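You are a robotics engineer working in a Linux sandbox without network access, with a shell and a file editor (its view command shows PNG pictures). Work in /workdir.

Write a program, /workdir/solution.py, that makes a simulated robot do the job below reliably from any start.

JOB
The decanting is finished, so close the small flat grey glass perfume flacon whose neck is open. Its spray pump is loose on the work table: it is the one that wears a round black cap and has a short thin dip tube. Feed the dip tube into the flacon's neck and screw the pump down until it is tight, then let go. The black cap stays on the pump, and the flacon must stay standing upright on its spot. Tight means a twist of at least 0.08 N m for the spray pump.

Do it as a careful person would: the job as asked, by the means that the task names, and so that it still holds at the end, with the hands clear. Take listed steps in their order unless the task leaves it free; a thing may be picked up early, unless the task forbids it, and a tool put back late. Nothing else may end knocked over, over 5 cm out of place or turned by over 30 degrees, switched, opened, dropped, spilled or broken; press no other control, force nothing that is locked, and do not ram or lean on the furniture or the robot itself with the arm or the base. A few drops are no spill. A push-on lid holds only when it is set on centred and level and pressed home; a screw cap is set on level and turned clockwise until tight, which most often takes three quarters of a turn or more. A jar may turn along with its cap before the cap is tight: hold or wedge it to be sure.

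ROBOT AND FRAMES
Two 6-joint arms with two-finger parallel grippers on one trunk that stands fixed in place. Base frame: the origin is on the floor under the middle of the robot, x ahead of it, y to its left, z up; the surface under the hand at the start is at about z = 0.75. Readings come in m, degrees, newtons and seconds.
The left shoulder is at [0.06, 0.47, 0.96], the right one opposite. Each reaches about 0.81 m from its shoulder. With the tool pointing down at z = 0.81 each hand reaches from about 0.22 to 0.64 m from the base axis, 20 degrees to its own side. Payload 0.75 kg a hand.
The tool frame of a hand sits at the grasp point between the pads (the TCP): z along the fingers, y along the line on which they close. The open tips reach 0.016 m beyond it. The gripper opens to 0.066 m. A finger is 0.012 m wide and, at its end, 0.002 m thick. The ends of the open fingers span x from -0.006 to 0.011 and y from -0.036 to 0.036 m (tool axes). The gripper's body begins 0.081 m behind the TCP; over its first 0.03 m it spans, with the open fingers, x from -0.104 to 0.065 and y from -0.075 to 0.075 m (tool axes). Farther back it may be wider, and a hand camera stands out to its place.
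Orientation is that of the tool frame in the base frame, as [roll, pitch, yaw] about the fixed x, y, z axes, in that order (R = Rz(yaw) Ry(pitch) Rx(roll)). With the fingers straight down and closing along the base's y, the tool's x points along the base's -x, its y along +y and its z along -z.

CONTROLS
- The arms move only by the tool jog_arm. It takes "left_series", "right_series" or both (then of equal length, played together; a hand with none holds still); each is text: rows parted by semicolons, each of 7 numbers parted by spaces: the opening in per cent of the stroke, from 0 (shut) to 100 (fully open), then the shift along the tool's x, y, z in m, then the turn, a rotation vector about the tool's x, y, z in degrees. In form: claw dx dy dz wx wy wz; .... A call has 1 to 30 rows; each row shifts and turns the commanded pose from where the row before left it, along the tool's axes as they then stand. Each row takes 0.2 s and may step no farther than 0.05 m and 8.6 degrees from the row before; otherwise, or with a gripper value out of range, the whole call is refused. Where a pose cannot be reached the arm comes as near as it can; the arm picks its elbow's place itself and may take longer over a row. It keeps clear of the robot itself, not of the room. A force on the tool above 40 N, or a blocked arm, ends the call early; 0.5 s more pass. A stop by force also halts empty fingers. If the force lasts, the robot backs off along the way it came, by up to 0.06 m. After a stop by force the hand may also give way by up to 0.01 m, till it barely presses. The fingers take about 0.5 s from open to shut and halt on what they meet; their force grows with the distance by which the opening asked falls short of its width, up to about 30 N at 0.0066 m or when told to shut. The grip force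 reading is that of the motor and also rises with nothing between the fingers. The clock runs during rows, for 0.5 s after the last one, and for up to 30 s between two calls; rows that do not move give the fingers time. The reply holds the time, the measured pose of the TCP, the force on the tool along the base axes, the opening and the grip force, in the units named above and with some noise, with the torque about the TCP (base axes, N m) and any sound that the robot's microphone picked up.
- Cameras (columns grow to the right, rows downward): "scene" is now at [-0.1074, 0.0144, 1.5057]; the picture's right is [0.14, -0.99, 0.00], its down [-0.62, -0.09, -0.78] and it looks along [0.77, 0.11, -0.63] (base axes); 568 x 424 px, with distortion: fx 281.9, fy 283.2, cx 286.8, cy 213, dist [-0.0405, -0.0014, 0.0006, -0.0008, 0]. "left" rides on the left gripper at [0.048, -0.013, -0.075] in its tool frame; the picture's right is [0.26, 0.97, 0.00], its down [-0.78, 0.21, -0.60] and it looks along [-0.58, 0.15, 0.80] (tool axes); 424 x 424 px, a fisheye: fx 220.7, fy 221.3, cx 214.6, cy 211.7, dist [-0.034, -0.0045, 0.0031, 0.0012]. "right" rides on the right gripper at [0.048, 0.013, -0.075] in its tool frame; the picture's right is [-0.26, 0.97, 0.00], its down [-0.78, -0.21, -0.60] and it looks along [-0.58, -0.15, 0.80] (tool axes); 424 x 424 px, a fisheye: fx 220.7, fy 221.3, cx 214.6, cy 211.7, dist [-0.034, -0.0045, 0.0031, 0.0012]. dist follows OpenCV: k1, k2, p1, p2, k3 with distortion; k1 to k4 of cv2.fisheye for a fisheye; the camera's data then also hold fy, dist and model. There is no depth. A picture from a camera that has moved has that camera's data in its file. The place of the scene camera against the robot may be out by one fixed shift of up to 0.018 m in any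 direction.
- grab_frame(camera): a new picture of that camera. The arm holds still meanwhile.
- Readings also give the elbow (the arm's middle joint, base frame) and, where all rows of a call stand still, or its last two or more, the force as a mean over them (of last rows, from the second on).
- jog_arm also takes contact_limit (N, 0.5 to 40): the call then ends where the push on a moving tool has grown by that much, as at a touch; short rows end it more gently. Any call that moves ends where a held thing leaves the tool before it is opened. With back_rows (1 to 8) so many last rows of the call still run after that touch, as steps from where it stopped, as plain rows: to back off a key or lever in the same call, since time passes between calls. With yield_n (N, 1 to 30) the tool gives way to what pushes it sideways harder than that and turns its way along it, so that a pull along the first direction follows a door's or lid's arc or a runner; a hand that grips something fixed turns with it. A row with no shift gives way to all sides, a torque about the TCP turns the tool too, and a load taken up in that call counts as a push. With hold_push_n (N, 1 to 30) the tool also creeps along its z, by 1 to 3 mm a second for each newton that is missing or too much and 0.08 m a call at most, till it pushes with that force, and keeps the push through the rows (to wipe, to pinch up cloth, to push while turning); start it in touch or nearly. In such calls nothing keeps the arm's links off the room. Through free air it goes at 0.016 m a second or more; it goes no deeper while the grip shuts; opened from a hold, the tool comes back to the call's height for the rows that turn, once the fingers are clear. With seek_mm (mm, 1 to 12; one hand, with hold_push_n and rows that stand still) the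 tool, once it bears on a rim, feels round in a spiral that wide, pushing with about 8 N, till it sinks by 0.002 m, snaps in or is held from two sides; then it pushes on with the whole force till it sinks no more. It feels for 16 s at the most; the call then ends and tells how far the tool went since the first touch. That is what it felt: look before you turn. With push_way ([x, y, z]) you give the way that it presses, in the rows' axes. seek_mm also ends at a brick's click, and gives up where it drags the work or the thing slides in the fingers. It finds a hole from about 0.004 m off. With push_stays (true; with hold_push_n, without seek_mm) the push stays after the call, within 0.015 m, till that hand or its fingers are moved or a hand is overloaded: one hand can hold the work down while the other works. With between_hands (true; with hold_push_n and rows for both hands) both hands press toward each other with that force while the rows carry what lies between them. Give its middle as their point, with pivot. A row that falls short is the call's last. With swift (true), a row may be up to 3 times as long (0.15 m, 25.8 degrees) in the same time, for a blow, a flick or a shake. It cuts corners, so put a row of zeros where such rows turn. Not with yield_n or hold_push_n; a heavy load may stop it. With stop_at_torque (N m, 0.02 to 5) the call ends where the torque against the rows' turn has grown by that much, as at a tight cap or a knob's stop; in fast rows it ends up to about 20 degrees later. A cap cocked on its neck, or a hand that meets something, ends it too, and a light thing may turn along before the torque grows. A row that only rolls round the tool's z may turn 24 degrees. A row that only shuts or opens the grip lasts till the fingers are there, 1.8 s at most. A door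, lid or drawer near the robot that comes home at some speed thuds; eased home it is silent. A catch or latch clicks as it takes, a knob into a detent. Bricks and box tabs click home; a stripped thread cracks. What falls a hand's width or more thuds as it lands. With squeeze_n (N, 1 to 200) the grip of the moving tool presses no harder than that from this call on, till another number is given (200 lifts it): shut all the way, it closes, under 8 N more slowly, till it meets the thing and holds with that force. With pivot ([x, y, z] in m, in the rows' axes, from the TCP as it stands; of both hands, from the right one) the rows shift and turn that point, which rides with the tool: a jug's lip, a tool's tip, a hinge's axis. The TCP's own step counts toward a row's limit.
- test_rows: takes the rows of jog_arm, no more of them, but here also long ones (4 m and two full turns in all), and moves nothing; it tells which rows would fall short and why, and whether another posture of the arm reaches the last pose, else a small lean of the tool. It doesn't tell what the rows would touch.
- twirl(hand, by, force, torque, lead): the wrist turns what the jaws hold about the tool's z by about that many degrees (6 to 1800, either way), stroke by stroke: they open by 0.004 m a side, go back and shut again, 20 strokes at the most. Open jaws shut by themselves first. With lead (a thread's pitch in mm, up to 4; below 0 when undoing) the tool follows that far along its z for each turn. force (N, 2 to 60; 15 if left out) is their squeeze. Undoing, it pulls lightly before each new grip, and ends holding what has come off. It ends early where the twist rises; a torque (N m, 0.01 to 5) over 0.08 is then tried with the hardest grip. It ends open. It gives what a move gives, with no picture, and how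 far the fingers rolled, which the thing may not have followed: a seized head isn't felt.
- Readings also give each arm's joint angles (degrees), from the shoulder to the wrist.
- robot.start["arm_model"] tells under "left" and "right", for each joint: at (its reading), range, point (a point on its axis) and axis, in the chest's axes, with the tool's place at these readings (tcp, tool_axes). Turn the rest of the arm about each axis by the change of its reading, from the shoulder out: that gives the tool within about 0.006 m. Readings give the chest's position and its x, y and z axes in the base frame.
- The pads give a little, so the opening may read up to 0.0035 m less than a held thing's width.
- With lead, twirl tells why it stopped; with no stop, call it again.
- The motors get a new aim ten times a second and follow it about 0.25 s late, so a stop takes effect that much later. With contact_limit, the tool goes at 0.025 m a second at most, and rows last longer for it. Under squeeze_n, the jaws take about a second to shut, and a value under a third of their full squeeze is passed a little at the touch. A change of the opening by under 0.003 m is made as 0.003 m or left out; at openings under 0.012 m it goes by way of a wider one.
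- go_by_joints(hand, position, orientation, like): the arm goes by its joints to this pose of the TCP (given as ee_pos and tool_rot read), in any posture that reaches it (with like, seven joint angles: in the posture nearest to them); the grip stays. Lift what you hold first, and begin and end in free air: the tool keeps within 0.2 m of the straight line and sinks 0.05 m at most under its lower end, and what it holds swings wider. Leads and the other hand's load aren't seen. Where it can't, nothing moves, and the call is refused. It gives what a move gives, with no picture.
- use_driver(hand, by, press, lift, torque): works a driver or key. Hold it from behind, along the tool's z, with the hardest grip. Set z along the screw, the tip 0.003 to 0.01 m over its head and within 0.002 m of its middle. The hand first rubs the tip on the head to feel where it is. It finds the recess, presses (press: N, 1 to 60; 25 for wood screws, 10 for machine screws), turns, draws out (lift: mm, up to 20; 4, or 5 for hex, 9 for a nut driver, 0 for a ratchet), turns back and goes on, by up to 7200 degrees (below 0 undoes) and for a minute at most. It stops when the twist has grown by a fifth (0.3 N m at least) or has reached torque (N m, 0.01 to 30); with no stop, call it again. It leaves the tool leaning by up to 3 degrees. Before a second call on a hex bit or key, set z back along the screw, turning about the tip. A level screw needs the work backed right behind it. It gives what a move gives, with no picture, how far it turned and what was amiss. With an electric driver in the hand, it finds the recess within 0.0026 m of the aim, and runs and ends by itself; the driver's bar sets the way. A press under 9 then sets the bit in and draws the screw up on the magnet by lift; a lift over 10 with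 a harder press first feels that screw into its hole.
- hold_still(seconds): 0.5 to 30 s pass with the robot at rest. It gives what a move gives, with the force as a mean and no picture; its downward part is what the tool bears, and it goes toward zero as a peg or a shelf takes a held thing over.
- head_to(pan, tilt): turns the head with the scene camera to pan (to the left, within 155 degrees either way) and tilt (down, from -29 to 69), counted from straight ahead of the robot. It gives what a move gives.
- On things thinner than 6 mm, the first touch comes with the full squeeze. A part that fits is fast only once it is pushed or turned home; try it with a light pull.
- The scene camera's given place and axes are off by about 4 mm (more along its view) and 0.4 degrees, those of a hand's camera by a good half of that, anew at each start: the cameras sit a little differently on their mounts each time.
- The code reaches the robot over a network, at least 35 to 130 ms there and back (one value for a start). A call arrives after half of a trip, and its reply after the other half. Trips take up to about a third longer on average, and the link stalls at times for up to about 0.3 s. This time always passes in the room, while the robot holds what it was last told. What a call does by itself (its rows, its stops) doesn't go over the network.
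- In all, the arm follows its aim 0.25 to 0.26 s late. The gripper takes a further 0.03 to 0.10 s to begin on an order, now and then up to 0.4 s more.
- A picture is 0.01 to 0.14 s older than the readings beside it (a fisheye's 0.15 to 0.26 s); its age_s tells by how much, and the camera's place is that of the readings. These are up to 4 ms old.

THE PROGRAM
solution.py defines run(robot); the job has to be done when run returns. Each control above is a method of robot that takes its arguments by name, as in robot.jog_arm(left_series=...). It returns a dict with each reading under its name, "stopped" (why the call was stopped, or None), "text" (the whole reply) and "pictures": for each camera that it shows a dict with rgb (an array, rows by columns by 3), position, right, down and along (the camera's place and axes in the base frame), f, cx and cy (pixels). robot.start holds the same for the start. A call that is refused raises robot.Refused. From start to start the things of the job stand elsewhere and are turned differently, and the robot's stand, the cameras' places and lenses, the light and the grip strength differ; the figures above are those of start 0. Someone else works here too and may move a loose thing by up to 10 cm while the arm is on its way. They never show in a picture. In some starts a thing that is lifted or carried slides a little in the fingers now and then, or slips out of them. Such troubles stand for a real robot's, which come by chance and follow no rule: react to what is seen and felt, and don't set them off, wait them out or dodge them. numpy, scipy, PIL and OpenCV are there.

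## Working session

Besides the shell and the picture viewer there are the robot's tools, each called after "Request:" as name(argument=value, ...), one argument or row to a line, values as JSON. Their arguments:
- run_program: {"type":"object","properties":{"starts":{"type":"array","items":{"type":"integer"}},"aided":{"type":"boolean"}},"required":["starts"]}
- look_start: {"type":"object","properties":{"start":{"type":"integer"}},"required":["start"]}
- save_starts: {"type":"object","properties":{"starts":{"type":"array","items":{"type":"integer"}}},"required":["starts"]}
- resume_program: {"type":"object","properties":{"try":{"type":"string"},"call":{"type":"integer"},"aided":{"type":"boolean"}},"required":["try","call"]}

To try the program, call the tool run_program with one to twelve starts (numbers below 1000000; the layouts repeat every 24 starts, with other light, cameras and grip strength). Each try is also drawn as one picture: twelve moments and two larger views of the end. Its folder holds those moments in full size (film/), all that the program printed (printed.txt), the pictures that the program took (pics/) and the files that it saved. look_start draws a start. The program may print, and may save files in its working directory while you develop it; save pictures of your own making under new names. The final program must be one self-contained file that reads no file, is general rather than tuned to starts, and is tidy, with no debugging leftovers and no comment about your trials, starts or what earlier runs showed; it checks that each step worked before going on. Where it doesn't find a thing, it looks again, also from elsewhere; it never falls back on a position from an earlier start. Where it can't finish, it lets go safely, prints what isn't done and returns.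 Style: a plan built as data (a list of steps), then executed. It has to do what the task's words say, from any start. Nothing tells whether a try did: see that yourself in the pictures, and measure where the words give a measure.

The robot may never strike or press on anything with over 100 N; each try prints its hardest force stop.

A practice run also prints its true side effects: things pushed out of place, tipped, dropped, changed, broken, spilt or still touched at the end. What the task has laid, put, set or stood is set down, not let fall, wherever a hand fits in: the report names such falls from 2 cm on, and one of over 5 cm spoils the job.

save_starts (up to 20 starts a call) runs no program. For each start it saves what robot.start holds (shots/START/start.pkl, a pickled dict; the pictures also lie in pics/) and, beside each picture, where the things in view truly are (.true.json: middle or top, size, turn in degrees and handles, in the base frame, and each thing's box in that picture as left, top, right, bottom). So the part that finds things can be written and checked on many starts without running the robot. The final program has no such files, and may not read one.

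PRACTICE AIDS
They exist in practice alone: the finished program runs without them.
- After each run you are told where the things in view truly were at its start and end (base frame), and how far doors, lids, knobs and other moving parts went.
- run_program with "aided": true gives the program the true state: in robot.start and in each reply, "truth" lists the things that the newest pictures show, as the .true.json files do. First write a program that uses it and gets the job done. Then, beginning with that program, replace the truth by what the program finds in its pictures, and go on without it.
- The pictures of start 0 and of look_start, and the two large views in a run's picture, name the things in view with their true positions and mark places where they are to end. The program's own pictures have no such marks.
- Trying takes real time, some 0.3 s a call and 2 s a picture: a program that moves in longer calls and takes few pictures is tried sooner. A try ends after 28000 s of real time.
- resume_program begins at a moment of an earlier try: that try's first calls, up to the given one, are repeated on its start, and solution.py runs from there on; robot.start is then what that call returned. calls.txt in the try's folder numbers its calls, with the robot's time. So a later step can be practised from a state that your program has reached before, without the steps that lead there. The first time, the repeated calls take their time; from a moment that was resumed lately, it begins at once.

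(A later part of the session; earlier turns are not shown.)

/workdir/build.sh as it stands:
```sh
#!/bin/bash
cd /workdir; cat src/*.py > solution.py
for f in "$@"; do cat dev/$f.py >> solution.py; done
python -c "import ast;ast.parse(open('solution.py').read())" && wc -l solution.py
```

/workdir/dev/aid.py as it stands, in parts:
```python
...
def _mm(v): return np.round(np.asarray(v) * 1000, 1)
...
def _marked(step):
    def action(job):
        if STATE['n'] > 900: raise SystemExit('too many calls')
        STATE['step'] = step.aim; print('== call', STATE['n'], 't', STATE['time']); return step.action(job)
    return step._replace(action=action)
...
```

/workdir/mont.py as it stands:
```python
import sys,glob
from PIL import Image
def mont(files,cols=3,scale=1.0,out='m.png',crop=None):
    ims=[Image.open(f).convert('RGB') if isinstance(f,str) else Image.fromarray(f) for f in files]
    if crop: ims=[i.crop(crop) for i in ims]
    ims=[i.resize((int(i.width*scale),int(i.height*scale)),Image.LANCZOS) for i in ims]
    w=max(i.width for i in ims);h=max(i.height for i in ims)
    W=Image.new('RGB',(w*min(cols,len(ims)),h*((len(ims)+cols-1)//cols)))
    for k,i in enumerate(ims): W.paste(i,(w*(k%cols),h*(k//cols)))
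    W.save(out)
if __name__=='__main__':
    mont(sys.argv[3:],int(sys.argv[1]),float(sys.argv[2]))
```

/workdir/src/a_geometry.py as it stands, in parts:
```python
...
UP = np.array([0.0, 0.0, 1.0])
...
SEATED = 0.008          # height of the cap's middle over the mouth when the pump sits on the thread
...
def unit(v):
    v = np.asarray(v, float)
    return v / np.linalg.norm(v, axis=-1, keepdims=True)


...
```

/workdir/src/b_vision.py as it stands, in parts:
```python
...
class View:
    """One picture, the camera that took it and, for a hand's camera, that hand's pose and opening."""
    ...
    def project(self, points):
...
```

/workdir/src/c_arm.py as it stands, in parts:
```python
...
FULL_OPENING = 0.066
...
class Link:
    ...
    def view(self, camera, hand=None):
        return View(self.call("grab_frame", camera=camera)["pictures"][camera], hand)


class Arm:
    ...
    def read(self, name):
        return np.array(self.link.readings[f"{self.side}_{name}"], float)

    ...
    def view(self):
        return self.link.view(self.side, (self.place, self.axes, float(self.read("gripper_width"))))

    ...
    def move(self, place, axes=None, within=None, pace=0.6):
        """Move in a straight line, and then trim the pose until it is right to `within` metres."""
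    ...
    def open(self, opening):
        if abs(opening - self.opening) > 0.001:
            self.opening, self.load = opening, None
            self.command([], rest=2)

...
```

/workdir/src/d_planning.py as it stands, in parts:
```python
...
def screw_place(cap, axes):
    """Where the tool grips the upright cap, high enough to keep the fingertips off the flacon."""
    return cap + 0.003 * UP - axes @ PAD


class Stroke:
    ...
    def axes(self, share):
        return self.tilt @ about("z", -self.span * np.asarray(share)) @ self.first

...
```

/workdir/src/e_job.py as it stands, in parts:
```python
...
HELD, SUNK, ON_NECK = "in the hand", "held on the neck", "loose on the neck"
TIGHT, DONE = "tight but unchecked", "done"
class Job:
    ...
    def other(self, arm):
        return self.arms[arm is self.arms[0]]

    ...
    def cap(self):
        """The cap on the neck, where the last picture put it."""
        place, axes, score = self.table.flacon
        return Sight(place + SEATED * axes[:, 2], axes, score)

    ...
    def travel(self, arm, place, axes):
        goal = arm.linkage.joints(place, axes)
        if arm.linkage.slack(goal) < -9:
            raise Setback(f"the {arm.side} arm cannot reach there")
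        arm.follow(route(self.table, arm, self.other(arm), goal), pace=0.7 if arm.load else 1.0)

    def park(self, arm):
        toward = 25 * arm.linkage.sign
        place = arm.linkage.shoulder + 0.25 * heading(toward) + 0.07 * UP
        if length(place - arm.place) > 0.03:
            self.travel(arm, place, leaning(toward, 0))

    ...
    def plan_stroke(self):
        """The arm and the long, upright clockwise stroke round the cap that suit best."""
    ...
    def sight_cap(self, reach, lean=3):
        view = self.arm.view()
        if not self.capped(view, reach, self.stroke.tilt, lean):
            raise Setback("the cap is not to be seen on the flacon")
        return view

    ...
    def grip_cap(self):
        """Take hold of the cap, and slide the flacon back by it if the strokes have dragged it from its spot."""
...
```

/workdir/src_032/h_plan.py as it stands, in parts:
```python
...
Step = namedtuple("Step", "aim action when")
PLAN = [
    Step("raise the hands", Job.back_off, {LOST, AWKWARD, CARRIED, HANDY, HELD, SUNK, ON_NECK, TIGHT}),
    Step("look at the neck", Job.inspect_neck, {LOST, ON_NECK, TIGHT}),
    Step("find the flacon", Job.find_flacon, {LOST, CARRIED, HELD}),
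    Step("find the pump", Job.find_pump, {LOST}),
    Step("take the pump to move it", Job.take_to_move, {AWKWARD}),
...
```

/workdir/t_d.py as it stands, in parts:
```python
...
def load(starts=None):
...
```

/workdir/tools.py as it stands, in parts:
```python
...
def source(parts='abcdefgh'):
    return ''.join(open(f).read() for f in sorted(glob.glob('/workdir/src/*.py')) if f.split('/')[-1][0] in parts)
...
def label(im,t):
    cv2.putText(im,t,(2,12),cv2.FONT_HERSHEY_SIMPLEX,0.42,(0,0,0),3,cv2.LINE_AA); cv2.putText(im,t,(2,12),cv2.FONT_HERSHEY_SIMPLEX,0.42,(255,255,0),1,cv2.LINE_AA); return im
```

View /workdir/runs/036_start50/film.png

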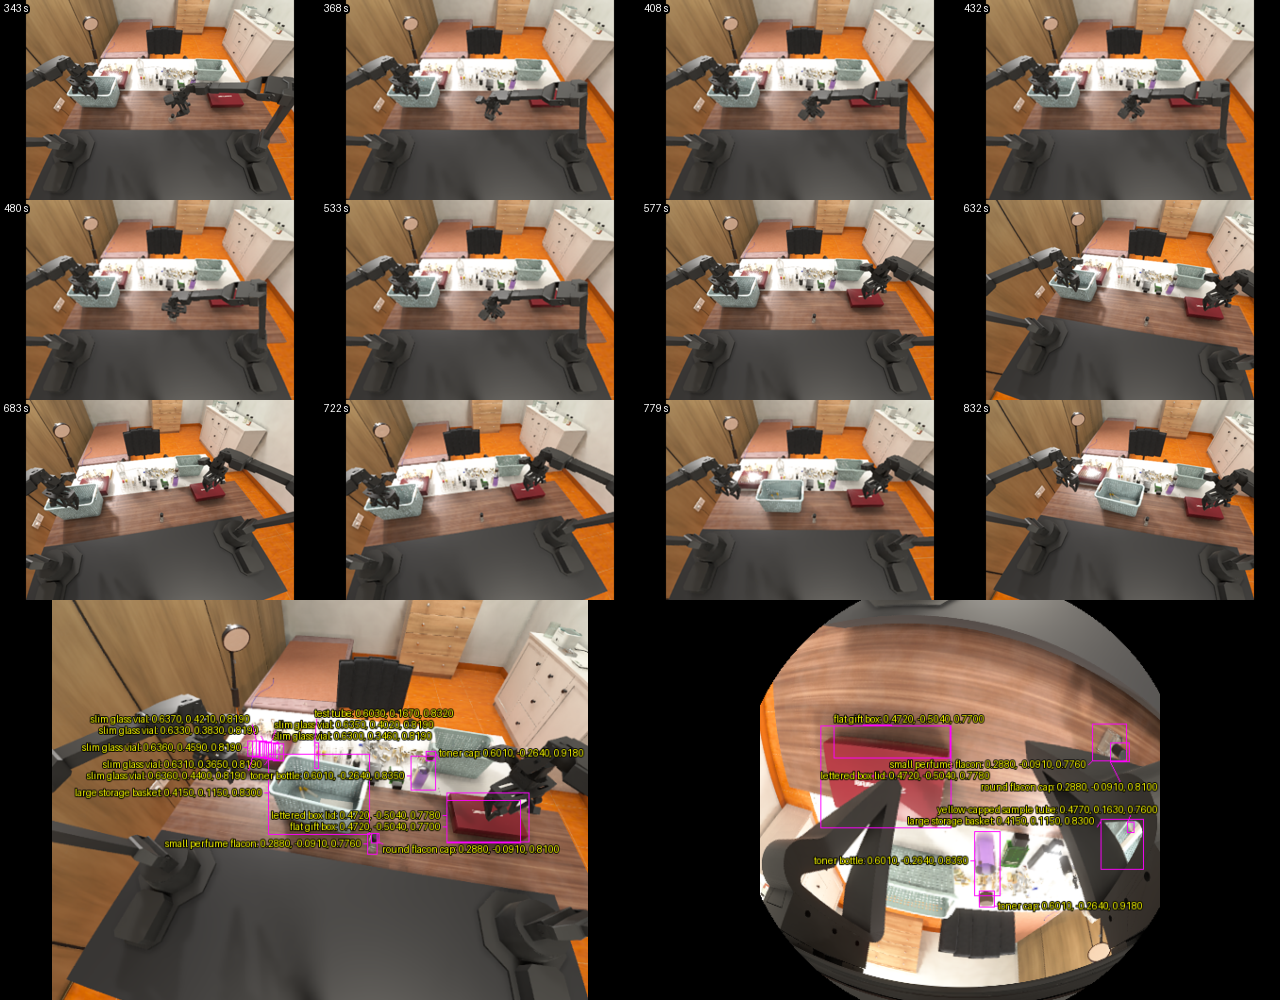

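```bash
cd /workdir && export OMP_NUM_THREADS=1 && cat > t_z.py <<'E'
"zoom on the true cap: t_z.py run:n1,n2 [half]"
from tools import *
import sys
exec(source('ab'))
ims=[]; half=0.05; N=300
for a in sys.argv[1:]:
    if ':' not in a: half=float(a); continue
    run,k=a.split(':'); L,P=pickle.load(open(f'runs/{run}/log.pkl','rb'))
    for n in map(int,k.split(',')):
        v=View(P[n],P[n].get('hand')); T=P[n]['truth']; Pc=(T.get('C') or T['F'])[0]-0.015*UP
        al=unit(Pc-v.eye); r=unit(np.cross(al,UP)); d=np.cross(al,r); gg=np.linspace(-half,half,N)
        im=cv2.remap(v.picture['rgb'],np.float32(v.project(Pc+gg[None,:,None]*r+gg[:,None,None]*d)),None,cv2.INTER_CUBIC)
        ims.append(label(np.uint8(255*(im/255.)**0.6),'%s %d %s z%.0f'%(run,n,P[n]['cam'][0],T['C'][0][2]*1e3 if 'C' in T else 0)))
mont(ims,min(4,len(ims)),1)
E
python t_z.py 036_start50:34,40,43,57,33,39,42,56,62,76,150,153
```

```text
(no output)
```

View /workdir/m.png

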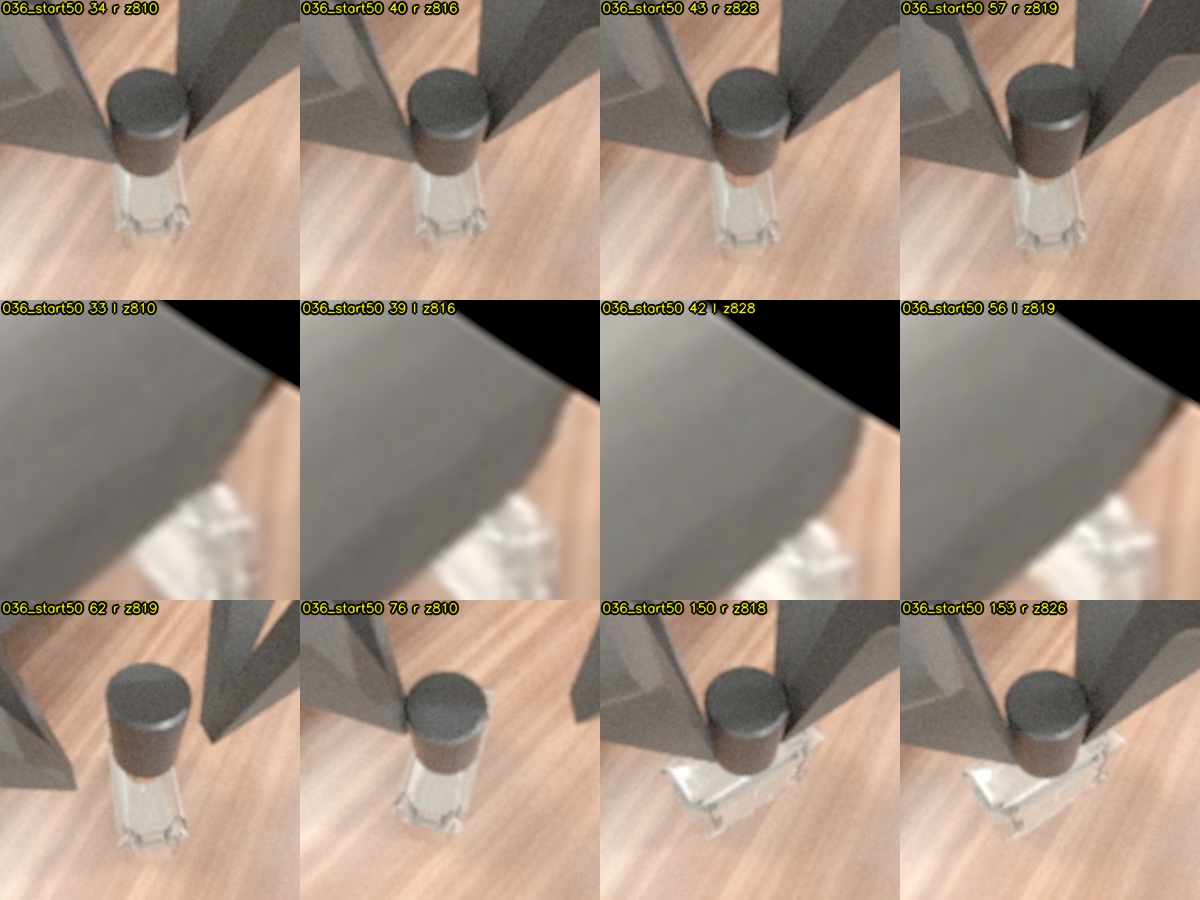

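```bash
cd /workdir && cat > dev/exp8.py <<'E'

def peek(job, what):
    job.arm.view(); t = STATE['truth']
    print('TEST', what, 'tool', _mm(job.arm.place), job.arm.read('ft_force').round(0), {k: (_mm(v[0]).astype(int).tolist(), v[1], v[2]) for k, v in t.items()})
def lift_test(job):
    arm = job.arm; job.grip_cap(); peek(job, 'gripped'); start = arm.place
    for h in (0.008, 0.02):
        arm.move(start + h * UP); peek(job, 'lifted')
    job.state = DONE
def quick(self):
    arm, stroke = self.arm, self.stroke = self.plan_stroke()
    self.park(self.other(arm)); arm.open(FULL_OPENING); axes = stroke.axes(0.0)
    self.travel(arm, screw_place(self.mouth + SEATED * UP, axes) - 0.07 * axes[:, 2], axes)
    for reach, back in ((0.03, 0.03), (0.008, 0.005), (0.008, 0.002)):
        self.sight_cap(reach); arm.move(screw_place(self.cap.place, axes) - back * axes[:, 2], axes, 0.002)
    for share in (0, 0.5, 1): stroke.caps[float(share)] = self.cap.place
    lift_test(self)
PLAN[:] = [s if s.aim != 'bring the fingers round the cap' else _marked(Step('test', quick, {ON_NECK})) for s in PLAN]
ROUNDS = 2
E
./build.sh aid exp8; sed -n '/^test/,/TEST 24/p' runs/033_start50/debug.txt | grep -v "^      " | cut -c1-170 | sed 's/  */ /g' | head -48; for r in 032_start55 032_start51 030_start49 032_start50 030_start54; do grep -A2 "^let go" runs/$r/debug.txt | tail -1 | cut -c1-100; done
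```

```text
1692 solution.py
test
== call 157 t 204.5
 move right to [290.1 -71.4 821.3] miss [1. 1.2 1.2] F [-2. -1. 3.] call 162
 relax [291.1 -70.2 822.5] [-2. -1. 3.] -> [291.7 -70.6 822.1] [3. 5. 1.] strain [-0.3 -0. 0.6 1.2 0.4 -0.6] call 163
 shut ('right', 0.0204, array([ 0.2917, -0.0711, 0.8225]), array([-4.2, -6.2, 0.6]))
 bear_along [291.7 -71.1 822.5] [-4. -6. 1.] -> [291.1 -73.5 817.6] [ 0. 2. 16.] strain [-0.4 2.2 2.4 0.1 1.7 -0.5] call 165
 bear_along [291.1 -73.5 817.6] [ 0. 2. 16.] -> [291.8 -74.5 814. ] [ 0. 7. 17.] strain [-2.9 2.2 2.9 0.6 0.5 3. ] call 166
 relax [291.8 -74.5 814. ] [ 0. 7. 17.] -> [291.6 -74.4 814.1] [ 1. 2. -0.] strain [-1.2 0. 0.6 1.6 0.5 -2.4] call 167
 move right to [290.8 -74. 820. ] miss [ 0.8 0.4 -1.6] F [-0. -0. -9.] call 169
 twist (72, 22, 24) turned 71 False
 move right to [290.1 -71.4 823.3] miss [1.1 0.3 0.5] F [ 5. 11. -6.] call 170
 [171 t=221] right C[293 -73 811] y-38 t0 F[293 -73 776] y-38 t0
 capped True cap 0.64 body 0.50
 come_round -3.6
TEST loose 0.03 False followed -3.5664754261311487
 move right to [290.9 -71.4 819.8] miss [0.4 0. 0.4] F [ -7. -10. 2.] call 175
 relax [291.3 -71.4 820.2] [ -7. -10. 2.] -> [291. -71. 820.5] [-3. -6. -3.] strain [ 0.3 -0. -0.3 0.5 -0.2 0.1] call 176
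 shut ('right', 0.0207, array([ 0.291 , -0.0708, 0.8206]), array([-1.3, -2.6, 0.2]))
 bear_along [291. -70.8 820.6] [-1. -3. 0.] -> [289.9 -73.6 814.3] [ 6. 8. 17.] strain [-0.5 2.1 2.2 -0. 2.2 -0.5] call 178
 bear_along [289.9 -73.6 814.3] [ 6. 8. 17.] -> [292.2 -75.6 810.8] [-2. 1. 18.] strain [-1.2 2.3 2.7 0.7 1.3 8.2] call 179
 relax [292.2 -75.6 810.8] [-2. 1. 18.] -> [292. -75.4 811. ] [ 2. 2. -0.] strain [-1.3 0. 0.6 1.6 0.6 -2.4] call 180
 move right to [292. -76.4 817.1] miss [ 0.1 -0.2 -2.6] F [ 0. 0. -10.] call 182
 twist (72, 22, 24) turned 141 False
 move right to [290.9 -71.4 821.8] miss [1.5 1.4 4.7] F [-2. -1. -8.] call 183
 [184 t=236] right C[282 -74 810] y-93 t0 F[282 -74 776] y-42 t0
 capped True cap 0.67 body 0.39
 come_round 4.8
TEST loose 0.05 False followed 4.790870803724687
 move right to [279.4 -71.5 820.5] miss [ 1. -0. 0.9] F [ 7. 13. -4.] call 189
 relax [280.4 -71.5 821.4] [ 7. 13. -4.] -> [281.3 -71.8 821. ] [-2. -4. 0.] strain [ 0.4 0. 0.3 1.8 0.8 -0.4] call 190
 shut ('right', 0.0203, array([ 0.281 , -0.0721, 0.821 ]), array([-5.2, -9.1, -0.6]))
 move right to [291.6 -71.4 821. ] miss [ 1.1 0.5 -0.3] F [-10. -13. 2.] call 192
 bear_along [292.7 -70.9 820.7] [-10. -13. 2.] -> [293. -72.1 816.3] [ 1. 5. 17.] strain [-0.3 2. 3.1 0.3 1.5 1.5] call 193
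 bear_along [293. -72.1 816.3] [ 1. 5. 17.] -> [294.9 -77.4 810.7] [-6. 0. 16.] strain [-4.9 2.2 1.6 -0.7 -0. 3.7] call 194
 relax [294.9 -77.4 810.7] [-6. 0. 16.] -> [294.8 -77.3 810.9] [2. 2. 1.] strain [-1.4 0. 0.7 0.9 -0.4 -0.4] call 195
 move right to [295.9 -77.9 817.4] miss [-0.3 0.9 -1.2] F [ 5. 8. -8.] call 197
 twist (150, 20, 14) turned 288 False
 move right to [291.1 -70.3 822.5] miss [-0.8 1.8 0.9] F [ -7. -12. 2.] call 198
 [199 t=258] right C[296 -74 811] y126 t0 F[295 -75 776] y-47 t0
 capped True cap 0.64 body 0.45
 come_round 7.5
 move right to [293.8 -73.7 820.8] miss [-0. 0.5 0.4] F [-0. 0. -7.] call 203
 relax [293.8 -73.2 821.2] [-0. 0. -7.] -> [294.8 -72.2 821.4] [-2. -2. -2.] strain [-0.5 0. -0.6 0.9 1.3 0.6] call 204
 shut ('right', 0.0203, array([ 0.2949, -0.0722, 0.8214]), array([ 2.6, 5.5, -0.4]))
 bear_along [294.9 -72.2 821.4] [ 3. 6. -0.] -> [294.3 -74.2 818.8] [ 2. 6. 17.] strain [-0.3 2.3 2.3 -0.3 1.3 0. ] call 206
 bear_along [294.3 -74.2 818.8] [ 2. 6. 17.] -> [297.9 -77.3 813.1] [-7. -6. 14.] strain [-2. 2.1 2.1 -0.4 0.6 3.6] call 207
 relax [297.9 -77.3 813.1] [-7. -6. 14.] -> [298.1 -77.5 813.6] [-3. -3. 1.] strain [-0.4 0.1 0.6 -0.4 0.2 0.1] call 208
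 move right to [298.9 -78.2 819.7] miss [ 1.6 0. -0.6] F [ 6. 9. -6.] call 210
    move right to [ 527.8 -131.6  885. ] miss [ 0.5 -0.1 -1.4] F [ 1.  1. -8.] call 297
    move left to [457.6  63.8 885. ] miss [-1.5 -1.1 -2.3] F [-1.  2. -9.] call 431
    move right to [ 383.1 -109.3  885. ] miss [ 0.1  0.3 -3.2] F [-2. -1. -8.] call 238
    move right to [287.  -81.4 885. ] miss [ 0.1 -1.2  0.6] F [ 0.  1. -9.] call 222
    move left to [458.4  55.6 885. ] miss [-0.3 -2.9 -0.5] F [-3.  4. -9.] call 425
```

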